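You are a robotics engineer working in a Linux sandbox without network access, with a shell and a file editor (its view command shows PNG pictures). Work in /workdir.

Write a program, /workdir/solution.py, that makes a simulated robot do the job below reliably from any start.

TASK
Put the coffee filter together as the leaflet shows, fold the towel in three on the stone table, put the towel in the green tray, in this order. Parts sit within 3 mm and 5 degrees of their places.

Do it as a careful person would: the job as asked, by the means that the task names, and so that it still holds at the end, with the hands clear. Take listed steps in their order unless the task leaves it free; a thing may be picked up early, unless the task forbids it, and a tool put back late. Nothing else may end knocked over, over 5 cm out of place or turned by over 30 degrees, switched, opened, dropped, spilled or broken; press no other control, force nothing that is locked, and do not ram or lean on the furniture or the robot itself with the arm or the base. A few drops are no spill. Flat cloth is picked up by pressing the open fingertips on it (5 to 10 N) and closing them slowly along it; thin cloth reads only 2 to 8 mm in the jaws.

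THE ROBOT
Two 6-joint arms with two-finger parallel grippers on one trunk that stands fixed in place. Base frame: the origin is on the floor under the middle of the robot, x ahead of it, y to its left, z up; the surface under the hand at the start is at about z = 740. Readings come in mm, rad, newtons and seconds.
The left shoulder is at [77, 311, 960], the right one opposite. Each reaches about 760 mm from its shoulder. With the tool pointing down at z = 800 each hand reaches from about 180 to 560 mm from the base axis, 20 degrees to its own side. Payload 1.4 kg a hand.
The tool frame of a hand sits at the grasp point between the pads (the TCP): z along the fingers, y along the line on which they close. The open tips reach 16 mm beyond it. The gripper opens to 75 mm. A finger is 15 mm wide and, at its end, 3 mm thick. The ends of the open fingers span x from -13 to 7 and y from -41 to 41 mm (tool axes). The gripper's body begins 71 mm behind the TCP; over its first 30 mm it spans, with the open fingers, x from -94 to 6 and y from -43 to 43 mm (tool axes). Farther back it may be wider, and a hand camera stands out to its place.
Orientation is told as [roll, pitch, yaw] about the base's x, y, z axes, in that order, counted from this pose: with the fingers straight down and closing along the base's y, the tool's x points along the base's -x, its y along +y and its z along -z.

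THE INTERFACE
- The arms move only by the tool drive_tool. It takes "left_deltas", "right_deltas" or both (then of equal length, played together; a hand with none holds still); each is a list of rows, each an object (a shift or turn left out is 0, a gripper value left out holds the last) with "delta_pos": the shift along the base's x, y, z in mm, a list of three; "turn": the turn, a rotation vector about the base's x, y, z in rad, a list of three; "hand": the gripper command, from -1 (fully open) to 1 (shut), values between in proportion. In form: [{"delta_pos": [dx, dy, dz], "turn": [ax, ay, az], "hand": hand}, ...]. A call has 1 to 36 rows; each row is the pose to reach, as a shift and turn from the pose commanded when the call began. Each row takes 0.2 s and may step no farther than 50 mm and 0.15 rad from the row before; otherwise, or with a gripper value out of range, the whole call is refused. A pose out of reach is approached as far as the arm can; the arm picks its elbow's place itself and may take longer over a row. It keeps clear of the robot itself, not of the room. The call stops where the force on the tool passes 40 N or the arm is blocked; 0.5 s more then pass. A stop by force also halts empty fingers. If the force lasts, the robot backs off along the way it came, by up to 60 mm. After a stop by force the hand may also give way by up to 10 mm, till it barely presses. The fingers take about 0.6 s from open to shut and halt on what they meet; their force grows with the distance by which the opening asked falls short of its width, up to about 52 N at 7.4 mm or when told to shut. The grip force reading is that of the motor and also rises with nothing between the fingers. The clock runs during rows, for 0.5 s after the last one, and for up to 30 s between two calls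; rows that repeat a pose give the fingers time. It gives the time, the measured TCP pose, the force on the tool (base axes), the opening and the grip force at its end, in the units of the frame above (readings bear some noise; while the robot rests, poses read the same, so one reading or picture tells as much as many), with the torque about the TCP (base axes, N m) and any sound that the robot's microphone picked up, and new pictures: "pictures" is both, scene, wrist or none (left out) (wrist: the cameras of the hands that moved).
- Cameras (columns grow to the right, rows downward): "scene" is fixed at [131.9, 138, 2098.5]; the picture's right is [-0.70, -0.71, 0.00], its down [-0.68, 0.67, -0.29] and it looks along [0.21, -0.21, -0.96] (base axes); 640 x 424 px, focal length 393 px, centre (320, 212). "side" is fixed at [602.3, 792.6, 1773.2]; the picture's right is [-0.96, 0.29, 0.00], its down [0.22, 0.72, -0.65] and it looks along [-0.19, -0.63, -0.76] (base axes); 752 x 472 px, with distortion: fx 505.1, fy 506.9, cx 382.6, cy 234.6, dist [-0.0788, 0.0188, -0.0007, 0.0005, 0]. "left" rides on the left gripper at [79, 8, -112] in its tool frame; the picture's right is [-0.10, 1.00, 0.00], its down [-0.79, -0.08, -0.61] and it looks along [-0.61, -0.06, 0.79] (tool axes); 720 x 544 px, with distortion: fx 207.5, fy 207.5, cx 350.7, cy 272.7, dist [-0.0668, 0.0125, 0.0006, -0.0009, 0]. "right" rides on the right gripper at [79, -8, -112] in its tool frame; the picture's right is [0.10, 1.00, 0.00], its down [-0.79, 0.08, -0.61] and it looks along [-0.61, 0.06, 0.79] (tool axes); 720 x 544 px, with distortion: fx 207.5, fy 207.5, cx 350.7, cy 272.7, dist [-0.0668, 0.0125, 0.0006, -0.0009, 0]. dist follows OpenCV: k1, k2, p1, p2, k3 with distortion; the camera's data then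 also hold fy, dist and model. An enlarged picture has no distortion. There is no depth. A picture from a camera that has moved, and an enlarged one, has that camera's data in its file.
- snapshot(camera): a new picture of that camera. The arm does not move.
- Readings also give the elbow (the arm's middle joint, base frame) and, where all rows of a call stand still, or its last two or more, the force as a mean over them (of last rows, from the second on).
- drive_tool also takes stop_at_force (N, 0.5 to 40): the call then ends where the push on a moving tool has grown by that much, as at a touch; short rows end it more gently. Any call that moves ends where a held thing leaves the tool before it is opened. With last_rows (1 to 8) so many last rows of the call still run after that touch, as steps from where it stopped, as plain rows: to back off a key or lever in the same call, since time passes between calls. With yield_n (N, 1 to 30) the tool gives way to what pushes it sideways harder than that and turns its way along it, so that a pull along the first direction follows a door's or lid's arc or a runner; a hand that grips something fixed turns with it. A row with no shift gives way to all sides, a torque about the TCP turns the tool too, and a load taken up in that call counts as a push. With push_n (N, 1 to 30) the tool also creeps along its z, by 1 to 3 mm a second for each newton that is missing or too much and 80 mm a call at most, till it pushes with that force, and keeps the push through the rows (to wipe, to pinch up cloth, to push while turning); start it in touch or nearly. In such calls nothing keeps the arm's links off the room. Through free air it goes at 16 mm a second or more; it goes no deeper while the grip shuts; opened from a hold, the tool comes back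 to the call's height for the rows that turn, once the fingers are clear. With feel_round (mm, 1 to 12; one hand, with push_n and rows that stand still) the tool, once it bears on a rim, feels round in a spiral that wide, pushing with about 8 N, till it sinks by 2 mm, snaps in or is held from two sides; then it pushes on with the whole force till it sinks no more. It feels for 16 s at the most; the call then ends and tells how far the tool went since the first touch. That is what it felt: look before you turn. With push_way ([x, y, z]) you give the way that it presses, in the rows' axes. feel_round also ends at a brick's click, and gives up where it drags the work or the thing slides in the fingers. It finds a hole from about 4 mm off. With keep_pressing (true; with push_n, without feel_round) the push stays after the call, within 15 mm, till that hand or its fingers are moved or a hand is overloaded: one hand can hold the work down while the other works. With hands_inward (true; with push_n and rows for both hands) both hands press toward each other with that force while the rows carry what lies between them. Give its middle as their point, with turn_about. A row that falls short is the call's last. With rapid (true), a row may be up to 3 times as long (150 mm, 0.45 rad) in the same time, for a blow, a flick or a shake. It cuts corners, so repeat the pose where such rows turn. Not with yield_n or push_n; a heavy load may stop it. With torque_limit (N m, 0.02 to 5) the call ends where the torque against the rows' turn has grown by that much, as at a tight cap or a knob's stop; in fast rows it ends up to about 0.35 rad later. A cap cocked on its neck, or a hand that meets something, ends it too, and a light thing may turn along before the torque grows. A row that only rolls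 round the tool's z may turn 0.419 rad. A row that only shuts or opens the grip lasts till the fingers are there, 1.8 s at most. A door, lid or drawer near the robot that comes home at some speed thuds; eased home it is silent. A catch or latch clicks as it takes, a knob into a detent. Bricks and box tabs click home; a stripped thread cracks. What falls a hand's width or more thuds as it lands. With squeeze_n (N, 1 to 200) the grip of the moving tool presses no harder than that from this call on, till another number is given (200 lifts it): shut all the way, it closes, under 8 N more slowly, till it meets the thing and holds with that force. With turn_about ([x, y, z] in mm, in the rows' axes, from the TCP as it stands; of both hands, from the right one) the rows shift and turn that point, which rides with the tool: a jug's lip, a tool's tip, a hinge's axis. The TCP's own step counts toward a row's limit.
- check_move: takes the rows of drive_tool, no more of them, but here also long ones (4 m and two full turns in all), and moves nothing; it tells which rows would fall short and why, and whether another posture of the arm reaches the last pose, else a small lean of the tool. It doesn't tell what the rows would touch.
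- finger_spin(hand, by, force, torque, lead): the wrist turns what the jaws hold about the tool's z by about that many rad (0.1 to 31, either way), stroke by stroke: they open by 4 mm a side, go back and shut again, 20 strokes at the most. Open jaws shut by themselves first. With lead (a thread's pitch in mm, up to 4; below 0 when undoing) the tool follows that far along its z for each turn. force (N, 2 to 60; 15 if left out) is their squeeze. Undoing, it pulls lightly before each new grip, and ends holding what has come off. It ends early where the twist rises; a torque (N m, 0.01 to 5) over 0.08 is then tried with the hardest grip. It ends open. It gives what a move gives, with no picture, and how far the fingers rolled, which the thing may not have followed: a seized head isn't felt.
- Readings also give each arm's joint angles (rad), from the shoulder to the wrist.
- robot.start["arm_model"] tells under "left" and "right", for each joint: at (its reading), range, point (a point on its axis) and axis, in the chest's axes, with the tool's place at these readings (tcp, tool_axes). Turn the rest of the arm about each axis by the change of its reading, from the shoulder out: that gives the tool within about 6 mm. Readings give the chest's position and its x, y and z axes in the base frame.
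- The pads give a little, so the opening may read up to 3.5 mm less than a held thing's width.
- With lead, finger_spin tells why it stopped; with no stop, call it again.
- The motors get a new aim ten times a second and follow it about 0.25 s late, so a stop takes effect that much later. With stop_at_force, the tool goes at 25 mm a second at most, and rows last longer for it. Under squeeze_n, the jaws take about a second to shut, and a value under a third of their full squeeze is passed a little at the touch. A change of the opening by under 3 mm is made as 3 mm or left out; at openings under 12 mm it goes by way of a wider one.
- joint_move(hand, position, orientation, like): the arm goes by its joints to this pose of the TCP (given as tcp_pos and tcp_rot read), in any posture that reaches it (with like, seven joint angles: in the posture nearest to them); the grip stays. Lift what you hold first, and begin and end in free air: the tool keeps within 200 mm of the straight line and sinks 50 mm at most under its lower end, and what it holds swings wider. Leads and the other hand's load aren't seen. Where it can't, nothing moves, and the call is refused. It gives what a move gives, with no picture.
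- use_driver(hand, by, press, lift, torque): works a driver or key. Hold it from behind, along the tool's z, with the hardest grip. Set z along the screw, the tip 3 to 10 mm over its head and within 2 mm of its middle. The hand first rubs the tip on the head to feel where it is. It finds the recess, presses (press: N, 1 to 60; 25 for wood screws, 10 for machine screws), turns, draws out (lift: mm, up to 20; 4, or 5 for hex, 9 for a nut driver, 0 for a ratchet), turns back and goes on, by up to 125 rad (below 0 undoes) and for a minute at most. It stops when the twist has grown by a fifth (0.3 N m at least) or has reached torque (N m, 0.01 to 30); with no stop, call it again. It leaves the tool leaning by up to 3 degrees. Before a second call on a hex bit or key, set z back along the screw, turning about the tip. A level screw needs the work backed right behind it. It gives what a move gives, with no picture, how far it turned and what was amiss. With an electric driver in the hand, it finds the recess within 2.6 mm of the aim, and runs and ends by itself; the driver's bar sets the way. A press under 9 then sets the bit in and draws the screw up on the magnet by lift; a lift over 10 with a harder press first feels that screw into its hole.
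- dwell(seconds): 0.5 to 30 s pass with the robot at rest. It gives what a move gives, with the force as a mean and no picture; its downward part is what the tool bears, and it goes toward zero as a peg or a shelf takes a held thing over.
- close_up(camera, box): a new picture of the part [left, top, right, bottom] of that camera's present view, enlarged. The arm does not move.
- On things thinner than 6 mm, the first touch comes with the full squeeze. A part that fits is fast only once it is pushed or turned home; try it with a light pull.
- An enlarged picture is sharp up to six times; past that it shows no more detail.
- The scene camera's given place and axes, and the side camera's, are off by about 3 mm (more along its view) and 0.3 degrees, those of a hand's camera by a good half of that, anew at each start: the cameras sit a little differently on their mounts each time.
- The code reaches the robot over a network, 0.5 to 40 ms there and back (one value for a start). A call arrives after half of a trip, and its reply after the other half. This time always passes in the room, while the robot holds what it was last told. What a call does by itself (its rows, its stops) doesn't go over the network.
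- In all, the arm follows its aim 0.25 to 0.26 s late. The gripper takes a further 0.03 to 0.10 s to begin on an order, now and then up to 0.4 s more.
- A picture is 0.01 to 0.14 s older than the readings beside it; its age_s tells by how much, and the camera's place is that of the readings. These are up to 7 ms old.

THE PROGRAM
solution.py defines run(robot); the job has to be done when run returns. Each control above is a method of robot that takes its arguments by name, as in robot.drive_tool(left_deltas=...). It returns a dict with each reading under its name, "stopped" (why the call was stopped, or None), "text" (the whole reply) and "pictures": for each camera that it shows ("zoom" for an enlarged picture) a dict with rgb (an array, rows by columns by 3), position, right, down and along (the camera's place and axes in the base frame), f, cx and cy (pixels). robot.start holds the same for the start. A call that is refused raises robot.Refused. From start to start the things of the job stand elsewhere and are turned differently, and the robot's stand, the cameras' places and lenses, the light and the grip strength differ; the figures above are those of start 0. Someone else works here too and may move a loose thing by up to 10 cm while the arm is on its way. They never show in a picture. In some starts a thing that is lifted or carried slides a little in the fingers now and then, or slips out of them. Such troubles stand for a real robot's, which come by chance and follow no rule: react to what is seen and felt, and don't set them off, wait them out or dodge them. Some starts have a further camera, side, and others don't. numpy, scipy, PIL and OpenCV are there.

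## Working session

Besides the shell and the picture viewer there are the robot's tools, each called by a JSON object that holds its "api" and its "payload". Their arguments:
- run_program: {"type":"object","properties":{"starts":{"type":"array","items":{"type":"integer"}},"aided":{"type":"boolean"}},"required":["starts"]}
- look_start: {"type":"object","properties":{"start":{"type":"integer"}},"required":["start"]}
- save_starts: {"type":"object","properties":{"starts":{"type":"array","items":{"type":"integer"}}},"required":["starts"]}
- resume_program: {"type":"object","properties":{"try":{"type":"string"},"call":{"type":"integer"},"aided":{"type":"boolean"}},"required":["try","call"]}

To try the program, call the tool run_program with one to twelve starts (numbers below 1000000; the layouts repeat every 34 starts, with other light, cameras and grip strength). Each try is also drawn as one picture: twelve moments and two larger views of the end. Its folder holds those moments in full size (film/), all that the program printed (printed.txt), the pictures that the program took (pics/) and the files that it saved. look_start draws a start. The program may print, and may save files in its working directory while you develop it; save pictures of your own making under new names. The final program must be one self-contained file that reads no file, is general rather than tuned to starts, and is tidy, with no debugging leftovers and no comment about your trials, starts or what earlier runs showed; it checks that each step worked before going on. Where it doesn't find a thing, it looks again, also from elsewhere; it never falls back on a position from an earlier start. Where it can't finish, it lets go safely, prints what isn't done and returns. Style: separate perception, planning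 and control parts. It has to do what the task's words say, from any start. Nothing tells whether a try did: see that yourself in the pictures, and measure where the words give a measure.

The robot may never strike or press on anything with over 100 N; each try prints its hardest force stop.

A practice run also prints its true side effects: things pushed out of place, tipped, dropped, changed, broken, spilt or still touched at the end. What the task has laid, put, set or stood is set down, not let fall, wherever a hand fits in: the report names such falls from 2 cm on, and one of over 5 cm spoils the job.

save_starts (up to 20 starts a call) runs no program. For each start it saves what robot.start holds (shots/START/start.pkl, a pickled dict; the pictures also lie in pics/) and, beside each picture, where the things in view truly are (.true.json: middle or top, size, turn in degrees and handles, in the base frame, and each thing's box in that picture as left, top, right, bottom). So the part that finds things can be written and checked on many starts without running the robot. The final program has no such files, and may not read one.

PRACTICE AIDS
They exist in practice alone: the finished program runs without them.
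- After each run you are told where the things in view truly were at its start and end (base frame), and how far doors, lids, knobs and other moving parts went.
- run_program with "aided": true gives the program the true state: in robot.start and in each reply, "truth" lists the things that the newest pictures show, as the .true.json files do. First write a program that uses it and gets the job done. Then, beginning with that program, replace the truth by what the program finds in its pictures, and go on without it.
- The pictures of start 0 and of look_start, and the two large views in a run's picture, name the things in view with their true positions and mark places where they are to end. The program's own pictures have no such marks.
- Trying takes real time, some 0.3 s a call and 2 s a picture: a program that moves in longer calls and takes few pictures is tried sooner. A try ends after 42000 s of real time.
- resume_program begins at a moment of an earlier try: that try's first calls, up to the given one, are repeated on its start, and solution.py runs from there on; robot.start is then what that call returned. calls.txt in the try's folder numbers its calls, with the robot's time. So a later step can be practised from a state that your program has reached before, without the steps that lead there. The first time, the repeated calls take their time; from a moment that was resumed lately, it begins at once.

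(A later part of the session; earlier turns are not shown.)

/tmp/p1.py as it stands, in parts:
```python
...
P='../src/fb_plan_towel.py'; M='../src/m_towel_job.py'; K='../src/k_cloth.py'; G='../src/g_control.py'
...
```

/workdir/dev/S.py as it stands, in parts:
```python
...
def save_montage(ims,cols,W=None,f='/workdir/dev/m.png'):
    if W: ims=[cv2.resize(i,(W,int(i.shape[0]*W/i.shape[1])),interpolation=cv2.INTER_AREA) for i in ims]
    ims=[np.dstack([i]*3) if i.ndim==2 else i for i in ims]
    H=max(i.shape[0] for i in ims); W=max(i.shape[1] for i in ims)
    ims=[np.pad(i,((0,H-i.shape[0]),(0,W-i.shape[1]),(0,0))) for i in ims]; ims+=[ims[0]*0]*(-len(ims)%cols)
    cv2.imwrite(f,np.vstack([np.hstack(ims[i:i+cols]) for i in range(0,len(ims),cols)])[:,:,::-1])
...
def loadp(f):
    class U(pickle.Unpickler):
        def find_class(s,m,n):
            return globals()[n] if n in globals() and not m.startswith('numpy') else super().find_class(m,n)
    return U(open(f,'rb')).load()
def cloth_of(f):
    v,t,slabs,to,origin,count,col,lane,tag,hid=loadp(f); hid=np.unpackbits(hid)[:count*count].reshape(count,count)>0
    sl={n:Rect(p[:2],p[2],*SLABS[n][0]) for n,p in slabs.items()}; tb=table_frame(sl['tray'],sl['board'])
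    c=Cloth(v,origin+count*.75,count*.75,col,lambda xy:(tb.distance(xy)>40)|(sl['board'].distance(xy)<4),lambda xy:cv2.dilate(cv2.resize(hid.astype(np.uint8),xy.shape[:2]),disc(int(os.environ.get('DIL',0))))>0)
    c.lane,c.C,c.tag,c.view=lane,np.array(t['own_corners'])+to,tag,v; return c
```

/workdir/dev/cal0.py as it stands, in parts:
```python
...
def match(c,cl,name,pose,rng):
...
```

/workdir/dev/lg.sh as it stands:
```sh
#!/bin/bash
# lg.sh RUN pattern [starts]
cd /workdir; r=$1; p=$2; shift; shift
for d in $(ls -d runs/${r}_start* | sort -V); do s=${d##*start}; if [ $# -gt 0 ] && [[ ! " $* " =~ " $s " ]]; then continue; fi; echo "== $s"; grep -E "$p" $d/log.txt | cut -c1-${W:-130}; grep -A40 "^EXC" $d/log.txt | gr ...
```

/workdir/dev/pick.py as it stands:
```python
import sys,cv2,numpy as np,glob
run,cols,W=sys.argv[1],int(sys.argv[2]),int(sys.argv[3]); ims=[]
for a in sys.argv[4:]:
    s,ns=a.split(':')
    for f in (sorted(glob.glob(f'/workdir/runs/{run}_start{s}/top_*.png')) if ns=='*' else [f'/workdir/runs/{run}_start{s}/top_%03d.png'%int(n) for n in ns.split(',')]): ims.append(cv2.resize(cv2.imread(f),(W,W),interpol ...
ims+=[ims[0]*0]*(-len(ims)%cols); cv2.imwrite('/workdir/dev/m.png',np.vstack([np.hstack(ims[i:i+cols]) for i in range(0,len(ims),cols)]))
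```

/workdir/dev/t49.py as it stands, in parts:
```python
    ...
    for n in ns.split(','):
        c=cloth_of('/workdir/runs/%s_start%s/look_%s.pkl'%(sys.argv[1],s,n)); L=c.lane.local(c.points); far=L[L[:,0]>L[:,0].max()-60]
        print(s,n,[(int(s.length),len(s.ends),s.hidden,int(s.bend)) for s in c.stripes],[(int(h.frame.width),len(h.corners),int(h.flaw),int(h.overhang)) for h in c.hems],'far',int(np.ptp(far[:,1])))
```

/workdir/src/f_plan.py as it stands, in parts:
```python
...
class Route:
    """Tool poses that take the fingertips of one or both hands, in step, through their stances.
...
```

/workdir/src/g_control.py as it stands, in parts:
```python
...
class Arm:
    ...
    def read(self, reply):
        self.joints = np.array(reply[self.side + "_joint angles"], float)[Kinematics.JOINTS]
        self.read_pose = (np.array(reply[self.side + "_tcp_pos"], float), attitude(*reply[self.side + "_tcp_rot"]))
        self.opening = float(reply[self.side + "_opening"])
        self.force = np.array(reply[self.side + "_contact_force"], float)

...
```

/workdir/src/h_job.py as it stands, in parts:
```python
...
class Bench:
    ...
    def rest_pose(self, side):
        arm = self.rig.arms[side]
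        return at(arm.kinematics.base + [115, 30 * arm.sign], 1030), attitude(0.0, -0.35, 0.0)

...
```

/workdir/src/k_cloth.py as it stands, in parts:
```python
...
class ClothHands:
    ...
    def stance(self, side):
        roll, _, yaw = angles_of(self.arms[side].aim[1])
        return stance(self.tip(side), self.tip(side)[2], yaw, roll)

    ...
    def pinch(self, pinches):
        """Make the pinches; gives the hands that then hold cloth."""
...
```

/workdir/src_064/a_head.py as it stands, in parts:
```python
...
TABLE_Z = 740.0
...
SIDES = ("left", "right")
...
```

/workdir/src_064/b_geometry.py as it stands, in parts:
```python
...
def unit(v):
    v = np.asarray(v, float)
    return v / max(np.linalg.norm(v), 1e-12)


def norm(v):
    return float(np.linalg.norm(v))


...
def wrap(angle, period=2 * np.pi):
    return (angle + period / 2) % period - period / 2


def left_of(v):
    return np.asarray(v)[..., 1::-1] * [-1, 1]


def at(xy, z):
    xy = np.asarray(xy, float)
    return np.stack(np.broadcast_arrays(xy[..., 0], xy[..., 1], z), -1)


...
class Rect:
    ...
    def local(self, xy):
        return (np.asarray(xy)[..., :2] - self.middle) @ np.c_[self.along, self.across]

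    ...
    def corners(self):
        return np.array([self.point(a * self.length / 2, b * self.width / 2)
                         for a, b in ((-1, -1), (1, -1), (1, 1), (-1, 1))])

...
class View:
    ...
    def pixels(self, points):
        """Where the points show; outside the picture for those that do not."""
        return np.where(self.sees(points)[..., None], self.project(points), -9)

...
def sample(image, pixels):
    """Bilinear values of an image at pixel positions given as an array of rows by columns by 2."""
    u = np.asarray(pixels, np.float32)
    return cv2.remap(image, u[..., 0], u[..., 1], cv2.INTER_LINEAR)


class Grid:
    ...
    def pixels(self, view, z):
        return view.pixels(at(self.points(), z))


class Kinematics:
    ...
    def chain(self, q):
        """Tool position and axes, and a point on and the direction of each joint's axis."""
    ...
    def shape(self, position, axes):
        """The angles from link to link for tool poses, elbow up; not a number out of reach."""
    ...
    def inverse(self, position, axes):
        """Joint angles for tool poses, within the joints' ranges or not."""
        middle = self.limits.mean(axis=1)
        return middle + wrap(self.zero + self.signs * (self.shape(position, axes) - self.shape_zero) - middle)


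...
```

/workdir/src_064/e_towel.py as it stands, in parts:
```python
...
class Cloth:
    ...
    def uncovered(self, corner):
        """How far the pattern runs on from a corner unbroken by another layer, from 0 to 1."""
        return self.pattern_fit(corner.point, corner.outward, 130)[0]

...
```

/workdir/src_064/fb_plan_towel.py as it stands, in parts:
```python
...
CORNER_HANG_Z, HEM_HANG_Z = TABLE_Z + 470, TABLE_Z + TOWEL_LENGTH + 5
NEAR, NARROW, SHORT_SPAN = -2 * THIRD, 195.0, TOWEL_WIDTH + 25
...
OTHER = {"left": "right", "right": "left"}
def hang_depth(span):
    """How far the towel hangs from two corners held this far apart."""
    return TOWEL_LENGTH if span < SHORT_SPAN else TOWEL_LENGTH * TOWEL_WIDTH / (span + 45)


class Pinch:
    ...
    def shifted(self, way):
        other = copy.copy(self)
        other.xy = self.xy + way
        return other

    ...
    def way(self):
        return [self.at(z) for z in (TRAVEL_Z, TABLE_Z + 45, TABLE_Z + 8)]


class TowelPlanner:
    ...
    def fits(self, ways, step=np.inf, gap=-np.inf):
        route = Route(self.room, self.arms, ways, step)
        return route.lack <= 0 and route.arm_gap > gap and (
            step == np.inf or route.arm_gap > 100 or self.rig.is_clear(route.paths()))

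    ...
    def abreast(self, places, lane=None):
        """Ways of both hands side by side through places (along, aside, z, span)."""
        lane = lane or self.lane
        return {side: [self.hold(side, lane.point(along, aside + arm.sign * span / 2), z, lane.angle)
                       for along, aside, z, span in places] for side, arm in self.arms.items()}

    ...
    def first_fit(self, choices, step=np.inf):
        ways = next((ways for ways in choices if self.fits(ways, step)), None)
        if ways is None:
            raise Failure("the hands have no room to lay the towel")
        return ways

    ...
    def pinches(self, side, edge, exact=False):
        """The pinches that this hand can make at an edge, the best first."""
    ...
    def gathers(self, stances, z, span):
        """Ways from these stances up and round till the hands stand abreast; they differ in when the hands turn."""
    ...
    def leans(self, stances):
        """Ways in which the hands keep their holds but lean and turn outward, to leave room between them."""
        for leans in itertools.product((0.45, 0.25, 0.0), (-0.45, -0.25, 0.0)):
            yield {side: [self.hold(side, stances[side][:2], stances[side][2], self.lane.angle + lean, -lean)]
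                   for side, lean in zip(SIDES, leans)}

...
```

```bash
cd /workdir/dev; W=150 ./lg.sh 068 '^(LANE|PINCH|WIPE|SPREAD|HANG|TROUBLE)' 270 | sed -E 's/ V- / /; s/tilt //; s/ err .*//; s/\[\([0-9].*hang/hang/' | head -120; grep -n 'stopped' ../runs/068_start270/log.txt | cut -c1-330 | head -30
```

```text
== 270
LANE None
LANE (array([ 520., -180.]), 0.5, {'left': None, 'right': (array([ 406.6, -139.4]), array([ 384.1, -423.5]))})
PINCH #532 right flat b76 w36 op 2.4 0.10
HANG #537 est 394 true 398 {'right': (3, 100, 2.4)}
PINCH #544 left tip b36 w48 op 2.4 0.11
SPREAD #550 314 323 {'left': (1, 57, 2.4), 'right': (3, 100, 2.7)} hang 139 of 325
PINCH #561 left flat b43 w36 op 2.1 0.13
SPREAD #575 195 407 {'left': (0, 25, 1.8), 'right': (3, 111, 3.0)} hang 223 of 410
PINCH #588 right flat b54 w36 op 2.1 0.09
SPREAD #596 195 252 {'left': (0, 25, 1.8), 'right': (1, 17, 1.8)} hang 356 of 407
WIPE #610 turn_back [1.8, 1.8] span 256 hem before 252 after 270 z [8 4]
PINCH #621 right flat b47 w36 op 2.1 0.10
HANG #626 est 468 true 443 {'right': (2, 22, 2.4)}
PINCH #634 left tip b42 w48 op 3.6 0.44
SPREAD #642 370 420 {'left': (0, 17, 3.3), 'right': (2, 20, 2.4)} hang 213 of 283
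PINCH #653 right end b58 w48 op 0.0 0.11
TROUBLE #655 there is no clear way for the hands run>from_both_hands>change_hold>take>pinch>carry
PINCH #670 right tip b23 w62 op 6.9 0.09
HANG #675 est 0 true 399 {'right': (2, 26, 2.4)}
PINCH #685 left tip b35 w62 op 3.3 0.39
TROUBLE #685 None 
PINCH #699 right tip b37 w48 op 2.7 0.12
HANG #704 est 468 true 428 {'right': (2, 4, 2.4)}
PINCH #712 left tip b30 w62 op 2.7 0.48
SPREAD #719 370 424 {'left': (0, 40, 2.7), 'right': (2, 3, 2.7)} hang 177 of 282
PINCH #730 right end b53 w48 op 6.3 0.14
SPREAD #739 195 300 {'left': (0, 43, 2.7), 'right': (3, 7, 2.7)} hang 223 of 409
SPREAD #745 300 282 {'left': (0, 42, 2.7), 'right': (3, 6, 2.7)} [] hang 211 of 403
PINCH #761 right flat b46 w36 op 2.4 0.10
SPREAD #770 195 308 {'left': (0, 43, 2.7), 'right': (2, 12, 2.1)} hang 203 of 406
PINCH #781 left flat b47 w36 op 1.8 0.43
SPREAD #791 195 327 {'left': (1, 18, 1.8), 'right': (2, 10, 2.1)} hang 268 of 406
PINCH #803 left flat b50 w36 op 2.7 0.17
SPREAD #814 195 358 {'left': (0, 26, 2.7), 'right': (2, 10, 2.1)} hang 227 of 401
TROUBLE #826 None 
PINCH #840 right tip b38 w48 op 0.3 0.07
PINCH #846 right tip b55 w50 op 0.0 0.23
LANE (array([ 520., -180.]), 0.5, {'left': None, 'right': (array([ 406.6, -139.4]), array([ 384.1, -423.5]))})
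PINCH #859 right tip b33 w62 op 2.7 0.08
HANG #864 est 0 true 386 {'right': (2, 18, 2.7)}
PINCH #874 left flat b53 w36 op 2.7 0.34
TROUBLE #874 None 
PINCH #887 right tip b36 w48 op 3.3 0.13
HANG #892 est 448 true 416 {'left': (3, 422, 0.6), 'right': (2, 12, 3.0)}
PINCH #899 left tip b28 w62 op 2.7 0.41
SPREAD #907 368 425 {'left': (0, 24, 3.0), 'right': (2, 15, 3.0)} hang 176 of 284
PINCH #920 right end b50 w48 op 2.1 0.12
SPREAD #926 195 205 {'left': (0, 28, 3.0), 'right': (1, 35, 2.1)} hang 359 of 409
PINCH #939 right flat b46 w36 op 2.1 0.11
SPREAD #954 195 425 {'left': (0, 27, 3.0), 'right': (2, 22, 2.1)} hang 158 of 401
PINCH #965 right end b52 w48 op 3.0 0.14
SPREAD #974 195 302 {'left': (0, 27, 3.0), 'right': (3, 10, 2.7)} hang 216 of 408
PINCH #988 right end b40 w48 op 3.9 0.13
SPREAD #1003 195 417 {'left': (0, 26, 3.0), 'right': (2, 23, 3.3)} hang 79 of 405
TROUBLE #1013 None 
PINCH #1027 right tip b28 w62 op 3.3 0.11
HANG #1032 est 418 true 420 {'right': (2, 42, 3.3)}
PINCH #1038 left tip b29 w62 op 3.3 0.71
SPREAD #1046 338 400 {'left': (0, 20, 2.4), 'right': (2, 37, 3.3)} hang 191 of 303
PINCH #1058 right end b65 w48 op 0.0 0.09
PINCH #1064 right tip b55 w50 op 2.7 0.23
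SPREAD #1069 195 201 {'left': (0, 21, 2.4), 'right': (1, 27, 3.0)} hang 319 of 407
PINCH #1082 right flat b47 w36 op 5.7 0.11
SPREAD #1091 195 286 {'left': (0, 22, 2.4), 'right': (2, 13, 1.8)} hang 226 of 405
PINCH #1102 right end b47 w48 op 12.9 0.12
TROUBLE #1105 None 
PINCH #1120 right tip b37 w48 op 2.7 0.13
HANG #1125 est 457 true 427 {'right': (2, 25, 2.7)}
PINCH #1133 left tip b22 w62 op 3.0 0.37
SPREAD #1140 370 420 {'left': (0, 33, 3.0), 'right': (2, 23, 2.4)} hang 154 of 285
PINCH #1151 right end b48 w48 op 2.7 0.13
SPREAD #1160 195 291 {'left': (0, 37, 2.7), 'right': (3, 20, 3.0)} hang 231 of 411
PINCH #1171 right end b40 w48 op 2.7 0.11
SPREAD #1182 195 356 {'left': (0, 34, 2.7), 'right': (2, 17, 2.4)} hang 148 of 402
PINCH #1193 left flat b54 w36 op 0.0 0.46
PINCH #1197 left flat b54 w36 op 1.8 0.47
SPREAD #1208 195 336 {'left': (1, 18, 1.8), 'right': (2, 19, 2.7)} hang 263 of 408
PINCH #1220 right end b49 w48 op 0.0 0.10
PINCH #1226 right tip b55 w50 op 4.8 0.26
SPREAD #1240 195 422 {'left': (1, 17, 1.8), 'right': (3, 9, 3.9)} hang 198 of 405
PINCH #1251 right flat b46 w36 op 2.4 0.09
SPREAD #1260 195 259 {'left': (1, 17, 1.8), 'right': (0, 18, 2.4)} hang 346 of 413
PINCH #1271 left end b40 w48 op 3.3 0.69
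SPREAD #1284 195 394 {'left': (2, 18, 3.3), 'right': (0, 20, 2.4)} hang 183 of 406
PINCH #1295 right flat b41 w36 op 0.0 0.11
PINCH #1300 right flat b41 w36 op 0.0 0.11
TROUBLE #1303 None 
PINCH #1318 right tip b18 w62 op 4.2 0.11
HANG #1323 est 429 true 404 {'right': (0, 48, 3.6)}
PINCH #1330 left tip b53 w48 op 3.3 0.38
SPREAD #1337 349 373 {'left': (2, 8, 3.3), 'right': (0, 47, 3.9)} hang 196 of 298
PINCH #1349 right end b53 w48 op 2.7 0.11
SPREAD #1360 195 337 {'left': (2, 9, 3.3), 'right': (1, 13, 3.0)} hang 228 of 408
PINCH #1371 right flat b47 w36 op 1.8 0.11
SPREAD #1385 195 415 {'left': (2, 8, 3.3), 'right': (0, 23, 1.8)} hang 93 of 409
HANG #1397 est 456 true 460 {'right': (0, 23, 1.8)}
PINCH #1404 left tip b37 w48 op 3.3 0.37
SPREAD #1411 370 424 {'left': (2, 42, 3.0), 'right': (0, 20, 1.8)} hang 196 of 284
PINCH #1422 right end b64 w48 op 0.0 0.11
PINCH #1428 right tip b55 w50 op 2.4 0.22
SPREAD #1439 195 328 {'left': (2, 33, 3.0), 'right': (1, 27, 2.1)} hang 226 of 416
PINCH #1450 right flat b49 w36 op 1.8 0.10
SPREAD #1464 195 419 {'left': (2, 37, 3.0), 'right': (0, 19, 1.8)} hang 124 of 406
PINCH #1475 right end b51 w48 op 2.4 0.12
SPREAD #1484 195 308 {'left': (2, 34, 2.7), 'right': (1, 58, 2.4)} hang 156 of 405
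HANG #1496 est 405 true 368 {'left': (0, 360, 0.6), 'right': (1, 54, 2.4)}
PINCH #1504 left tip b45 w48 op 12.0 0.28
SPREAD #1509 325 329 {'left': (2, 66, 11.7), 'right': (1, 58, 3.3)} hang 163 of 316
PINCH #1520 right flat b46 w36 op 2.1 0.11
SPREAD #1534 195 416 {'left': (2, 66, 10.5), 'right': (0, 22, 1.8)} hang 195 of 404
PINCH #1546 right flat b54 w36 op 5.1 0.14
SPREAD #1557 195 347 {'left': (2, 61, 10.5), 'right': (1, 22, 2.1)} hang 230 of 406
PINCH #1568 right flat b52 w36 op 2.1 0.12
SPREAD #1579 195 353 {'left': (2, 44, 10.5), 'right': (0, 12, 1.8)} hang 172 of 405
PINCH #1590 right end b44 w48 op 4.2 0.13
SPREAD #1599 195 307 {'left': (2, 39, 10.5), 'right': (1, 25, 3.6)} hang 191 of 405
HANG #1611 est 403 true 400 {'right': (1, 20, 3.6)}
PINCH #1619 left tip b53 w48 op 2.1 0.72
SPREAD #1628 323 425 {'left': (3, 12, 2.1), 'right': (1, 26, 3.9)} hang 176 of 315
121:#127 t=144/148 r[2] [511.3, -51.1, 793.3] F[-6.1, -3.1, -0.8] op 54.3 {'stop_at_force': 10.0} stopped in row 2 (right hand): the force on the tool changed by as much as was asked; the commanded pose now lies on the row's line, as far along as the tool got
245:#291 t=295/327 r[3] [587.3, -164.3, 783.0] F[4.2, 0.6, 3.4] op 14.1 {'stop_at_force': 10.0} stopped in row 3 (right hand): the force on the tool changed by as much as was asked; the commanded pose now lies on the row's line, as far along as the tool got
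540:#686 t=898/1383 l[4] [408.4, -180.3, 766.9] F[3.2, -6.8, 0.1] op 3.3  stops so far: 1, the hardest at 40 N stopped in row 4 (left hand): the force on the tool passed its limit at 40 N (the readings are from after the stop); the commanded pose is now the measured one
561:#711 t=956/1493 l[16] [401.6, -175.1, 765.9] F[-3.4, 5.1, 1.1] op 8.1 {'push_n': 7.0, 'push_way': [0, 0, -1], 'squeeze_n': 15.0} stops so far: 1, the hardest at 40 N stopped in row 15 (left hand): the held thing left the tool; the commanded pose is now the measured one
669:#839 t=1168/2010 r[2] [342.7, -514.8, 777.9] F[2.8, -1.3, 18.0] op 47.7  stops so far: 2, the hardest at 50 N stopped in row 2 (right hand): the force on the tool passed its limit at 50 N (the readings are from after the stop); the commanded pose is now the measured one
675:#844 t=1181/2030 r[2] [341.8, -513.0, 782.4] F[-0.5, 0.2, 15.7] op 50.1  stops so far: 3, the hardest at 56 N stopped in row 2 (right hand): the force on the tool passed its limit at 56 N (the readings are from after the stop); the commanded pose is now the measured one
903:#1103 t=1659/3464 l[22] [194.5, -188.3, 929.0] F[0.4, -1.1, -2.0] op 2.4 r[22] [435.2, -284.7, 912.2] F[-0.2, 0.3, -1.6] op 0.0  stops so far: 3, the hardest at 56 N stopped in row 5 (right hand): the held thing left the tool; the commanded pose is now the measured one
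917:#1119 t=1692/3528 r[16] [352.1, -451.3, 757.0] F[-1.9, 0.9, 1.9] op 7.5 {'push_n': 7.0, 'push_way': [0, 0, -1], 'squeeze_n': 15.0} stops so far: 3, the hardest at 56 N stopped in row 15 (right hand): the held thing left the tool; the commanded pose is now the measured one
1010:#1219 t=1878/4073 r[16] [530.9, -391.6, 757.5] F[0.0, -0.9, 4.5] op 7.2 {'push_n': 7.0, 'push_way': [0, 0, -1], 'squeeze_n': 15.0} stops so far: 3, the hardest at 56 N stopped in row 15 (right hand): the held thing left the tool; the commanded pose is now the measured one
1104:#1317 t=2064/4469 r[16] [407.0, -440.3, 755.7] F[-0.2, 0.8, 2.6] op 9.0 {'push_n': 7.0, 'push_way': [0, 0, -1], 'squeeze_n': 15.0} stops so far: 3, the hardest at 56 N stopped in row 15 (right hand): the held thing left the tool; the commanded pose is now the measured one
1130:#1348 t=2128/4637 r[16] [437.1, -375.6, 756.6] F[3.1, 0.1, 3.9] op 7.5 {'push_n': 7.0, 'push_way': [0, 0, -1], 'squeeze_n': 15.0} stops so far: 3, the hardest at 56 N stopped in row 15 (right hand): the held thing left the tool; the commanded pose is now the measured one
```

```bash
cd /workdir/dev; ls ../runs/068_start270/top_* | sed -E 's/.*top_([0-9]+).png/\1/' | sort -n | tr '\n' ' '; sed -n 664,676p ../runs/068_start270/log.txt | cut -c1-200
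```

```text
525 528 541 553 558 578 584 599 614 617 630 645 650 663 666 682 692 695 708 722 727 742 749 753 758 773 778 794 800 817 823 833 836 852 855 871 881 884 896 910 916 929 935 957 962 977 983 1006 1012 1020 1023 1036 1049 1054 1072 1078 1094 1099 1112 1115 1129 1143 1148 1163 1168 1185 1190 1211 1216 1243 1248 1263 1268 1287 1292 1310 1313 1327 1340 1345 1363 1368 1388 1401 1414 1419 1442 1447 1467 1472 1487 1500 1512 1517 1537 1542 1560 1565 1582 1587 1602 1615 1631 1636 1644 1647 1659 1671 1676 1691 1704 1717 1722 1741 1746 1762 1768 1797 1800 1816 1828 1831 1844 1856 1861 1879 1885 1900 1906 1929 1934 1951 1956 LOOK #833 surv [[-134, 32, 24], [-116, 30, 3], [-322, -228, 33], [-114, -139, 1]] [174, 27, 332, 228] 0.42 780.0 hems [(244, 2, 59, 1)] 
#834 t=1160/2003 r[14] [81.7, -422.4, 1032.3] F[0.6, 1.1, -1.7] op 45.0  stops so far: 1, the hardest at 40 N
LOOK #836 look [[-134, 32, 24], [-116, 30, 3], [-322, -228, 33], [-114, -139, 1]] [174, 27, 332, 228] 0.42 780.0 hems [(243, 2, 60, 1)] 
#837 t=1164/2007 r[13] [175.2, -329.6, 1029.8] F[0.0, -1.5, -1.5] op 45.0  stops so far: 1, the hardest at 40 N
#838 t=1167/2009 r[14] [341.3, -511.7, 774.0] F[-0.3, 0.4, 29.7] op 47.7  stops so far: 1, the hardest at 40 N
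#839 t=1168/2010 r[2] [342.7, -514.8, 777.9] F[2.8, -1.3, 18.0] op 47.7  stops so far: 2, the hardest at 50 N stopped in row 2 (right hand): the force on the tool passed its limit at 50 N (the reading
#840 t=1174/2020 r[16] [338.9, -517.4, 777.7] F[0.7, -0.6, 7.3] op 0.3 {'push_n': 7.0, 'push_way': [0, 0, -1], 'squeeze_n': 15.0} stops so far: 2, the hardest at 50 N
PINCH #840 right tip V- b38 w48 op 0.3 tilt 0.07 err [-8.6 -7.4 23.9]
#841 t=1176/2026 r[2] [340.4, -516.0, 779.6] F[-0.3, 0.0, 3.4] op 45.3  stops so far: 2, the hardest at 50 N
#842 t=1178/2027 r[6] [340.0, -512.8, 947.1] F[0.1, -0.7, -1.3] op 45.3  stops so far: 2, the hardest at 50 N
#843 t=1180/2029 r[9] [338.6, -510.1, 776.5] F[-1.6, -0.8, 34.1] op 49.8  stops so far: 2, the hardest at 50 N
#844 t=1181/2030 r[2] [341.8, -513.0, 782.4] F[-0.5, 0.2, 15.7] op 50.1  stops so far: 3, the hardest at 56 N stopped in row 2 (right hand): the force on the tool passed its limit at 56 N (the reading
#845 t=1187/2039 r[16] [351.7, -490.4, 779.3] F[-0.2, 0.0, 1.6] op 0.0 {'push_n': 7.0, 'push_way': [0, 0, -1], 'squeeze_n': 15.0} stops so far: 3, the hardest at 56 N
```

```bash
cd /workdir/dev; python3 pick.py 068 5 300 270:599,614,617,836,929,935,1072,1263,722,727,957,962,1143,1148,1467; cp m.png m2.png; python3 - <<'E'
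from S import *
ims=[]
for n in (675,864):
    view,tip,table,C=loadp(f'/workdir/runs/068_start270/hang_{n}.pkl'); ims.append(view.rgb)
    aside, drop = np.meshgrid(np.arange(-120, 121, 1.5), np.arange(0, 500, 1.5))
    points = at(tip[:2] + aside[..., None] * left_of(unit((tip - view.position)[:2])), tip[2] - drop)
    ims.append(sample(view.rgb,view.pixels(points))); print(tip,view.position)
save_montage([cv2.resize(i,(int(i.shape[1]*300/i.shape[0]),300)) for i in ims],4)
a,b=cv2.imread('m2.png'),cv2.imread('m.png'); b=cv2.resize(b,(a.shape[1],int(b.shape[0]*a.shape[1]/b.shape[1]))); cv2.imwrite('m.png',np.vstack([a,b]))
E
```

```text
[ 407.56 -136.79 1207.  ] [  77.35  296.77 1111.67]
[ 408.39 -140.48 1205.11] [  79.25  296.19 1111.89]
```

View /workdir/dev/m.png

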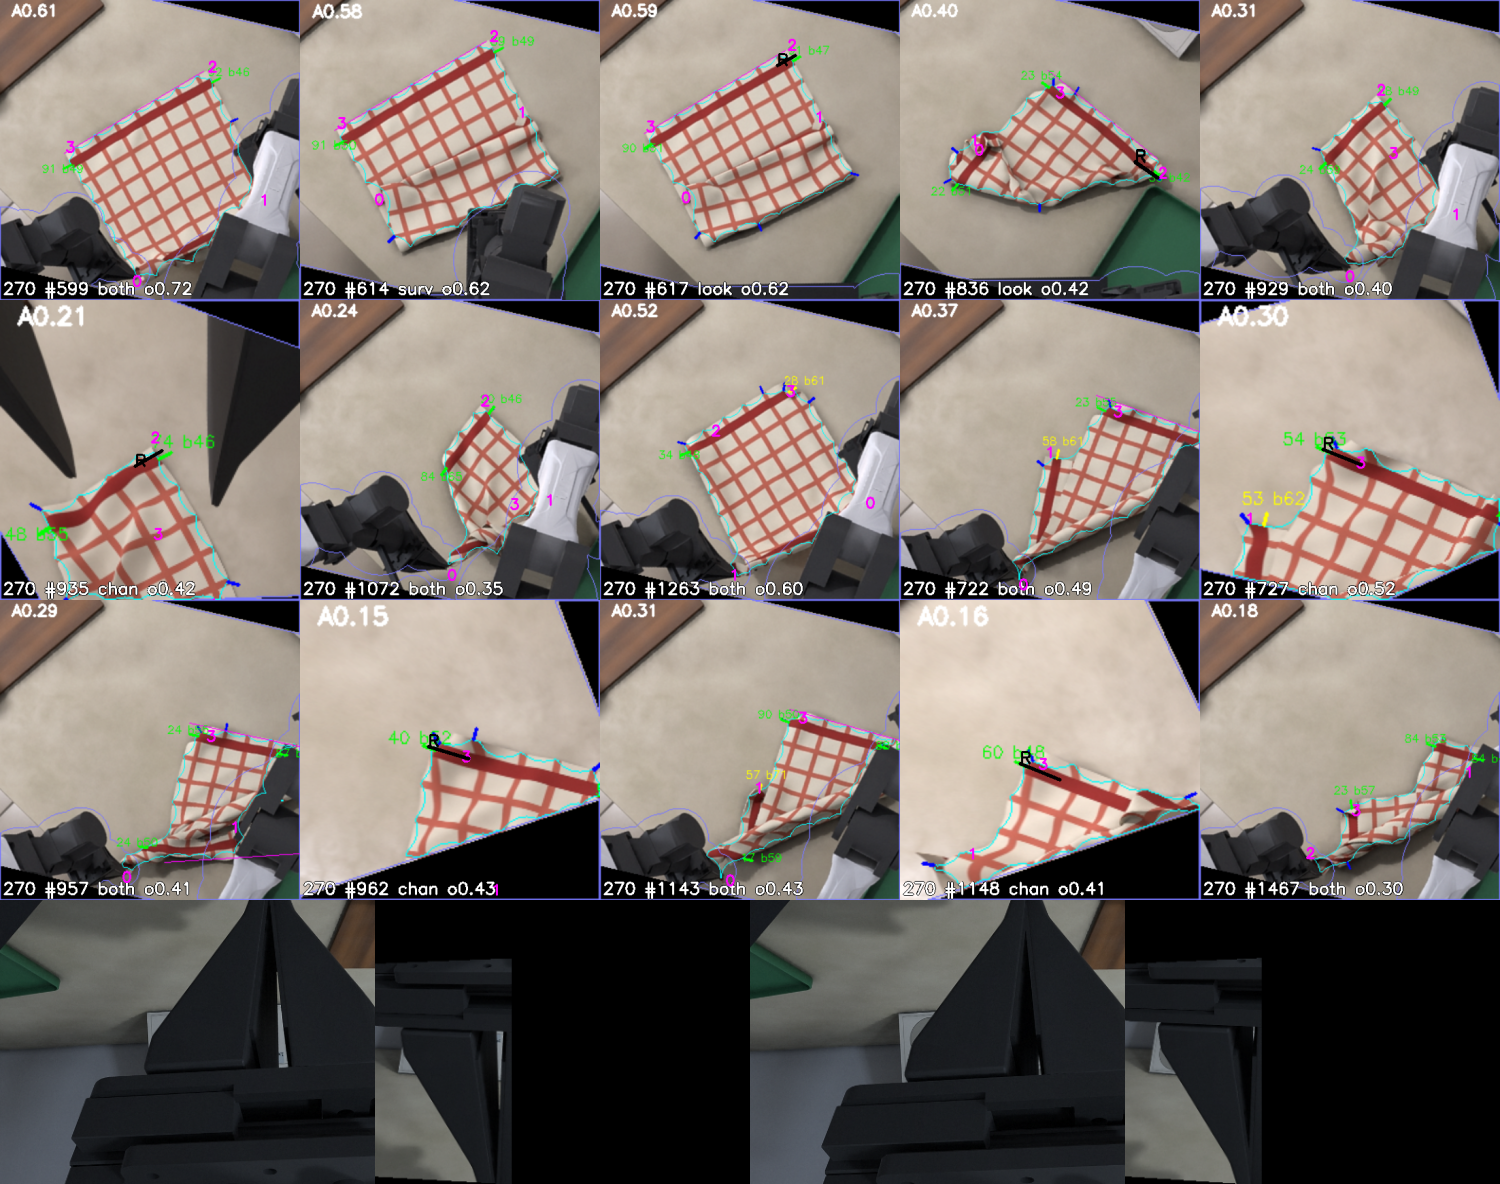

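```bash
cd /workdir/dev; cat > /tmp/t.py <<'E'
from S import *
J=loadp('/workdir/runs/068_start270/trouble_655.pkl'); P=J.planner; B=J.bench; rig=J.rig; rig.is_clear=lambda p:True
for s,a in rig.arms.items(): a.aim=B.rest_pose(s)
c=cloth_of('/workdir/runs/068_start270/look_617.pkl')
hem=P.hem(c,1); print(hem.frame.middle,hem.frame.angle,P.lane.local(hem.frame.middle),{s:e.point for s,e in hem.corners.items()})
for s,e in hem.corners.items():
    ps=P.pinches(s,e,True); print(s,[(p.xy,p.yaw) for p in ps])
pin={s:p for s,e in hem.corners.items() for p in P.pinches(s,e,True) if abs(wrap(p.yaw-hem.frame.angle))<.1}
ways = {side: pinch.way() + [pinch.shifted(pinch.sweep).at(TABLE_Z)] for side, pinch in pin.items()}
r=Route(P.room,P.arms,ways,60.); print(r.lack,r.arm_gap,r.tilts)
for s in ways: r=Route(P.room,P.arms,{s:ways[s]},60.); print(s,r.lack,r.arm_gap)
arm=rig.arms['left']
for xy in [hem.corners['left'].point]:
  for yaw in (0.5,0.3,0.1):
    for roll in (0,-.06,.06,-.3):
        r=Route(P.room,P.arms,{'left':[stance(xy,TABLE_Z,yaw,roll)]},np.inf); print(yaw,roll,r.lack,r.tilts, arm.kinematics.inverse(*[p[-1] for p in r.poses['left']]))
print(arm.kinematics.limits.T)
E
PYTHONPATH=.:$PYTHONPATH python3 /tmp/t.py; sed -n '/^LOOK #617/,/^HANG #626/p' ../runs/068_start270/log.txt | cut -c1-300
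```

```text
[ 506.39 -197.14] 0.5318770995957376 [-20.16  -8.52] {'right': array([ 560.17, -333.04]), 'left': array([416.05, -88.04])}
right [(array([ 559.84, -321.64]), np.float64(0.5318770995957375))]
left [(array([425.86, -93.87]), np.float64(0.5318770995957376)), (array([425.86, -93.87]), np.float64(-2.6097155539940555))]
103.0 69.30340998094539 {'right': array([0.15, 0.1 , 0.1 , 0.1 , 0.1 , 0.1 , 0.15, 0.25, 0.35, 0.25, 0.2 , 0.15, 0.1 , 0.1 ]), 'left': array([0.15, 0.1 , 0.1 , 0.1 , 0.15, 0.2 , 0.3 , 0.4 , 0.55, 0.7 , 0.65, 0.6 , 0.6 , 0.6 ])}
right 0.0 470.4615034938272
left 103.0 116.52921410111225
0.5 0 0.0 {'left': array([0.2])} [0.82 1.29 0.65 1.15 1.76 1.32]
0.5 -0.06 0.0 {'left': array([0.1])} [0.78 1.23 0.79 1.04 1.65 1.28]
0.5 0.06 0.0 {'left': array([0.65])} [0.98 1.32 0.65 1.17 2.22 1.5 ]
0.5 -0.3 0.0 {'left': array([0.1])} [0.75 0.97 1.35 0.51 1.57 1.24]
0.3 0 0.0 {'left': array([0.2])} [0.82 1.27 0.69 1.09 1.75 1.11]
0.3 -0.06 0.0 {'left': array([0.1])} [0.78 1.26 0.73 1.06 1.63 1.07]
0.3 0.06 0.0 {'left': array([0.35])} [0.88 1.27 0.7  1.09 1.92 1.18]
0.3 -0.3 0.0 {'left': array([0.1])} [0.74 1.   1.28 0.55 1.5  1.03]
0.1 0 0.0 {'left': array([0.2])} [0.82 1.26 0.72 1.04 1.73 0.91]
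0.1 -0.06 0.0 {'left': array([0.1])} [0.78 1.29 0.65 1.09 1.61 0.88]
0.1 0.06 0.0 {'left': array([0.3])} [0.86 1.24 0.76 1.02 1.85 0.95]
0.1 -0.3 0.0 {'left': array([0.1])} [0.73 1.05 1.18 0.62 1.44 0.83]
[[-2.58 -1.54  0.03 -1.54  0.03 -2.06]
 [ 3.02  2.06  3.05  1.54  3.11  2.06]]
LOOK #617 look [[-161, 134, 8], [-148, -135, 4], [-18, -154, 1], [-23, 128, 1]] [137, 270, 132, 283] 0.62 759.0 hems [(283, 2, 0, 2)] 
#618 t=750/1046 r[13] [176.0, -330.6, 1031.0] F[-0.2, 0.6, -2.4] op 45.0 
#619 t=754/1049 r[18] [552.6, -334.0, 762.6] F[0.3, -0.2, 0.4] op 36.0 
#620 t=754/1050 r[1] [554.0, -331.3, 762.8] F[-1.6, 0.0, 0.6] op 36.0 
#621 t=759/1057 r[16] [543.5, -318.3, 756.3] F[-5.4, 0.2, 7.7] op 2.1 {'push_n': 7.0, 'push_way': [0, 0, -1], 'squeeze_n': 15.0}
PINCH #621 right flat V- b47 w36 op 2.1 tilt 0.10 err [-1.9 -2.5  2.2]
#622 t=762/1066 r[14] [393.1, -148.7, 1213.6] F[1.2, -0.6, 2.0] op 2.4 
#623 t=764/1071 l[7] [160.9, 213.5, 1037.5] F[0.5, 1.1, -1.6] op 45.0 
#624 t=768/1078 l[1] [162.0, 212.8, 1037.9] F[0.2, 1.0, -0.6] op 0.0 
HANG #626 est 468 true 443 {'right': (2, 22, 2.4)}
```

```bash
cd /workdir/dev; cat > t90.py <<'E'
from S import *
import re
D='/workdir/runs/068_start270/'
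J=loadp(D+'trouble_655.pkl'); P=J.planner; B=J.bench; rig=J.rig; rig.is_clear=lambda p:True
log=open(D+'log.txt').read().split('\n')
def setpose(ways):
    r=Route(P.room,P.arms,ways,40.)
    for s in ways: rig.arms[s].aim=tuple(p[-1] for p in r.poses[s])
    return {s:w[-1] for s,w in ways.items()}
span=0
for l in log:
    if l.startswith('SPREAD'): span=int(l.split()[3]); hold=l[l.index('{'):l.index('}')]
    m=re.match(r'LOOK #(\d+) both',l)
    if not m or (sys.argv[1:] and m[1] not in sys.argv): continue
    c=cloth_of(D+'look_%s.pkl'%m[1])
    setpose(P.abreast([(-90,0,TABLE_Z+hang_depth(span)+25,span)]))
    spans = np.arange(span - 18 * (span > SHORT_SPAN), NARROW - 1, -50)[:3]
    st=setpose(P.first_fit(itertools.chain(*map(P.lays, spans)),40.)); st=setpose(P.first_fit(P.leans(st),40.))
    print('#'+m[1],span,hold,{s:P.lane.local(v).astype(int).tolist() for s,v in st.items()})
    for e in c.corners:
        k=np.linalg.norm(c.C[:,:2]-e.point,axis=1); out=[]
        for s in SIDES:
            ps=P.pinches(s,e); ok=[p for p in ps if P.fits({s:p.way()},60.,30.)]
            g=[p for p in ok if any(map(P.fits,P.gathers({s:p.at(TABLE_Z),OTHER[s]:st[OTHER[s]]},HEM_HANG_Z,215)))]
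            out.append((s[0],len(ps),len(ok),len(g)))
        print('    corner',k.argmin(),int(k.min()),P.lane.local(e.point).astype(int),'c%.2f u%.2f'%(e.corner,c.uncovered(e)),'dist',[int(norm(e.point-st[s][:2])) for s in SIDES],out)
E
time python3 t90.py 722 742 749 753 773 794 957 977 1049 1143 1163 1185 1211 1243 1263 1340 1363 1414 1442
```

```text
#722 424 {'left': (0, 40, 2.7), 'right': (2, 3, 2.7) {'left': [-253, 143], 'right': [-253, -263]}
    corner 3 17 [ -77 -117] c0.24 u0.23 dist [313, 228] [('l', 0, 0, 0), ('r', 3, 3, 3)]
#742 300 {'left': (0, 43, 2.7), 'right': (3, 7, 2.7) {'left': [-278, 150], 'right': [-278, -150]}
    corner 2 16 [-112 -152] c0.86 u0.88 dist [345, 165] [('l', 0, 0, 0), ('r', 3, 2, 2)]
#753 282 {'left': (0, 42, 2.7), 'right': (3, 6, 2.7) {'left': [-278, 140], 'right': [-278, -141]}
    corner 2 14 [-111 -177] c0.76 u0.78 dist [359, 170] [('l', 0, 0, 0), ('r', 3, 1, 1)]
#773 308 {'left': (0, 43, 2.7), 'right': (2, 12, 2.1) {'left': [-278, 144], 'right': [-278, -145]}
    corner 1 21 [-151   71] c0.90 u0.48 dist [146, 251] [('l', 2, 2, 2), ('r', 3, 0, 0)]
    corner 3 55 [-201 -107] c-0.05 u0.06 dist [264, 85] [('l', 0, 0, 0), ('r', 3, 3, 3)]
#794 327 {'left': (1, 18, 1.8), 'right': (2, 10, 2.1) {'left': [-253, 154], 'right': [-253, -154]}
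    corner 0 39 [-46 138] c0.83 u0.83 dist [207, 358] [('l', 2, 2, 2), ('r', 4, 1, 0)]
    corner 3 29 [ -95 -208] c0.29 u0.25 dist [396, 166] [('l', 0, 0, 0), ('r', 4, 2, 2)]
#957 425 {'left': (0, 27, 3.0), 'right': (2, 22, 2.1) {'left': [-253, 143], 'right': [-253, -263]}
    corner 3 17 [-110  -84] c0.24 u0.19 dist [269, 228] [('l', 0, 0, 0), ('r', 3, 3, 3)]
    corner 2 80 [-203 -192] c0.87 u0.75 dist [340, 86] [('l', 0, 0, 0), ('r', 2, 2, 2)]
    corner 0 74 [-237   84] c0.25 u0.26 dist [61, 347] [('l', 0, 0, 0), ('r', 1, 0, 0)]
#977 302 {'left': (0, 27, 3.0), 'right': (3, 10, 2.7) {'left': [-278, 151], 'right': [-278, -151]}
    corner 1 106 [-243   57] c0.04 u0.07 dist [99, 211] [('l', 1, 1, 1), ('r', 0, 0, 0)]
    corner 2 18 [-179  -74] c0.15 u0.11 dist [246, 124] [('l', 0, 0, 0), ('r', 3, 3, 3)]
#1049 400 {'left': (0, 20, 2.4), 'right': (2, 37, 3.3) {'left': [-253, 161], 'right': [-253, -221]}
    corner 1 16 [-148  -19] c0.19 u0.20 dist [208, 227] [('l', 0, 0, 0), ('r', 4, 4, 4)]
    corner 3 17 [-151 -156] c0.15 u0.21 dist [333, 120] [('l', 0, 0, 0), ('r', 3, 3, 3)]
    corner 0 51 [-259  118] c0.12 u0.08 dist [42, 339] [('l', 0, 0, 0), ('r', 0, 0, 0)]
#1143 420 {'left': (0, 33, 3.0), 'right': (2, 23, 2.4) {'left': [-253, 141], 'right': [-253, -261]}
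    corner 3 16 [-80 -83] c0.91 u0.90 dist [282, 247] [('l', 0, 0, 0), ('r', 2, 2, 2)]
    corner 2 74 [-191 -198] c0.88 u0.80 dist [345, 87] [('l', 0, 0, 0), ('r', 2, 2, 2)]
    corner 0 56 [-250   99] c0.17 u0.15 dist [41, 360] [('l', 0, 0, 0), ('r', 0, 0, 0)]
#1163 291 {'left': (0, 37, 2.7), 'right': (3, 20, 3.0) {'left': [-278, 145], 'right': [-278, -145]}
    corner 2 19 [-146 -111] c0.16 u0.10 dist [289, 135] [('l', 0, 0, 0), ('r', 4, 4, 4)]
#1185 356 {'left': (0, 34, 2.7), 'right': (2, 17, 2.4) {'left': [-253, 139], 'right': [-253, -198]}
    corner 1 16 [-121   56] c0.86 u0.41 dist [155, 287] [('l', 2, 2, 2), ('r', 3, 1, 0)]
    corner 3 48 [-166 -144] c0.21 u0.22 dist [296, 102] [('l', 0, 0, 0), ('r', 3, 3, 3)]
#1211 336 {'left': (1, 18, 1.8), 'right': (2, 19, 2.7) {'left': [-253, 159], 'right': [-253, -159]}
    corner 0 23 [-44 138] c0.18 u0.32 dist [209, 363] [('l', 3, 3, 3), ('r', 5, 3, 1)]
    corner 3 18 [ -75 -200] c0.31 u0.42 dist [401, 182] [('l', 0, 0, 0), ('r', 4, 2, 2)]
    corner 3 50 [-144 -193] c0.87 u0.68 dist [369, 114] [('l', 0, 0, 0), ('r', 2, 2, 2)]
#1243 422 {'left': (1, 17, 1.8), 'right': (3, 9, 3.9) {'left': [-253, 142], 'right': [-253, -262]}
    corner 0 21 [-96 -26] c0.92 u0.77 dist [230, 282] [('l', 0, 0, 0), ('r', 4, 4, 4)]
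    corner 1 76 [-247   80] c0.20 u0.09 dist [61, 342] [('l', 3, 3, 3), ('r', 0, 0, 0)]
    corner 2 23 [-125 -154] c0.46 u0.21 dist [322, 167] [('l', 0, 0, 0), ('r', 3, 3, 3)]
#1263 259 {'left': (1, 17, 1.8), 'right': (0, 18, 2.4) {'left': [-278, 129], 'right': [-278, -129]}
    corner 2 49 [-42  95] c0.35 u0.42 dist [238, 326] [('l', 1, 1, 1), ('r', 3, 0, 0)]
#1340 373 {'left': (2, 8, 3.3), 'right': (0, 47, 3.9) {'left': [-253, 147], 'right': [-253, -207]}
    corner 1 21 [-139 -150] c0.29 u0.26 dist [318, 126] [('l', 0, 0, 0), ('r', 4, 4, 4)]
#1363 337 {'left': (2, 9, 3.3), 'right': (1, 13, 3.0) {'left': [-253, 159], 'right': [-253, -159]}
    corner 0 19 [ -79 -103] c0.83 u0.74 dist [314, 182] [('l', 0, 0, 0), ('r', 3, 2, 2)]
#1414 424 {'left': (2, 42, 3.0), 'right': (0, 20, 1.8) {'left': [-253, 143], 'right': [-253, -263]}
    corner 1 21 [ -79 -117] c0.24 u0.23 dist [313, 226] [('l', 0, 0, 0), ('r', 3, 3, 3)]
    corner 0 81 [-191 -200] c0.87 u0.82 dist [349, 87] [('l', 0, 0, 0), ('r', 2, 2, 2)]
#1442 328 {'left': (2, 33, 3.0), 'right': (1, 27, 2.1) {'left': [-253, 155], 'right': [-253, -155]}
    corner 0 18 [ -66 -135] c0.89 u0.79 dist [345, 188] [('l', 0, 0, 0), ('r', 3, 1, 1)]
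real	0m6.846s
user	0m9.816s
sys	0m0.320s
```

```bash
cd /workdir/dev; python3 - <<'E'
from S import *
for s in (270,116):
  last=None
  for f in sorted(glob.glob(f'/workdir/runs/068_start{s}/look_*.pkl'),key=lambda f:int(f.split('_')[-1][:-4])):
    t=loadp(f)[2]['tray']
    if last is None or norm(t-last)>0.1: print(f[-12:],t,np.degrees(t[2]))
    last=t
E
ls ../runs/068_start270/pics | head -8; ls ../runs/068_start270/pics | grep -c scene; grep -n -B8 '^LOOK #833' ../runs/068_start270/log.txt | cut -c1-150;  sed -n 828,833p ../runs/068_start270/calls.txt
```

```text
look_525.pkl [ 143.1  -503.3    -0.56] -31.80160295911139
look_852.pkl [ 144.77 -496.86   -0.52] -29.75293232475293
look_291.pkl [  27.86 -456.54   -0.77] -44.3924444470846
ook_1203.pkl [ 468.78 -211.88    1.57] 89.68971025343451
ook_1266.pkl [ 147.71 -566.86   -0.78] -44.70282225592814
000_left.json
000_left.png
000_right.json
000_right.png
000_scene.json
000_scene.png
000_side.json
000_side.png
134
656-#821 t=1141/1973 r[5] [383.4, -493.2, 949.7] F[0.6, 0.1, -0.8] op 45.0  stops so far: 1, the hardest at 40 N
657-LOOK #823 chan [[-274, 145, 29], [-117, 30, 4], [-318, -226, 39], [-112, -136, 1]] [325, 196, 328, 227] 0.49 793.0 hems [] 
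658-#826 t=1145/1982 r[8] [180.4, -332.3, 1027.5] F[-1.0, -0.8, 0.8] op 45.0  stops so far: 1, the hardest at 40 N
659-TROUBLE #826 None 
660-#827 t=1146/1987 l[6] [396.9, -260.9, 794.5] F[-0.9, 3.2, 0.0] op 2.7  stops so far: 1, the hardest at 40 N
661-#828 t=1148/1992 l[2] [396.7, -259.2, 793.0] F[0.6, 0.3, 0.0] op 45.3  stops so far: 1, the hardest at 40 N
662-#829 t=1150/1996 l[8] [392.6, -253.3, 968.7] F[-1.5, 1.1, -0.2] op 45.3  stops so far: 1, the hardest at 40 N
663-#830 t=1154/1998 l[17] [183.1, 331.7, 1029.5] F[-0.6, -0.1, -1.3] op 45.3  stops so far: 1, the hardest at 40 N
664:LOOK #833 surv [[-134, 32, 24], [-116, 30, 3], [-322, -228, 33], [-114, -139, 1]] [174, 27, 332, 228] 0.42 780.0 hems [(244, 2, 59, 1)] 
828 1148.2 s drive_tool
829 1150.3 s drive_tool
830 1154.3 s drive_tool
831 1155.3 s dwell
832 1155.3 s snapshot
833 1156.1 s close_up
```

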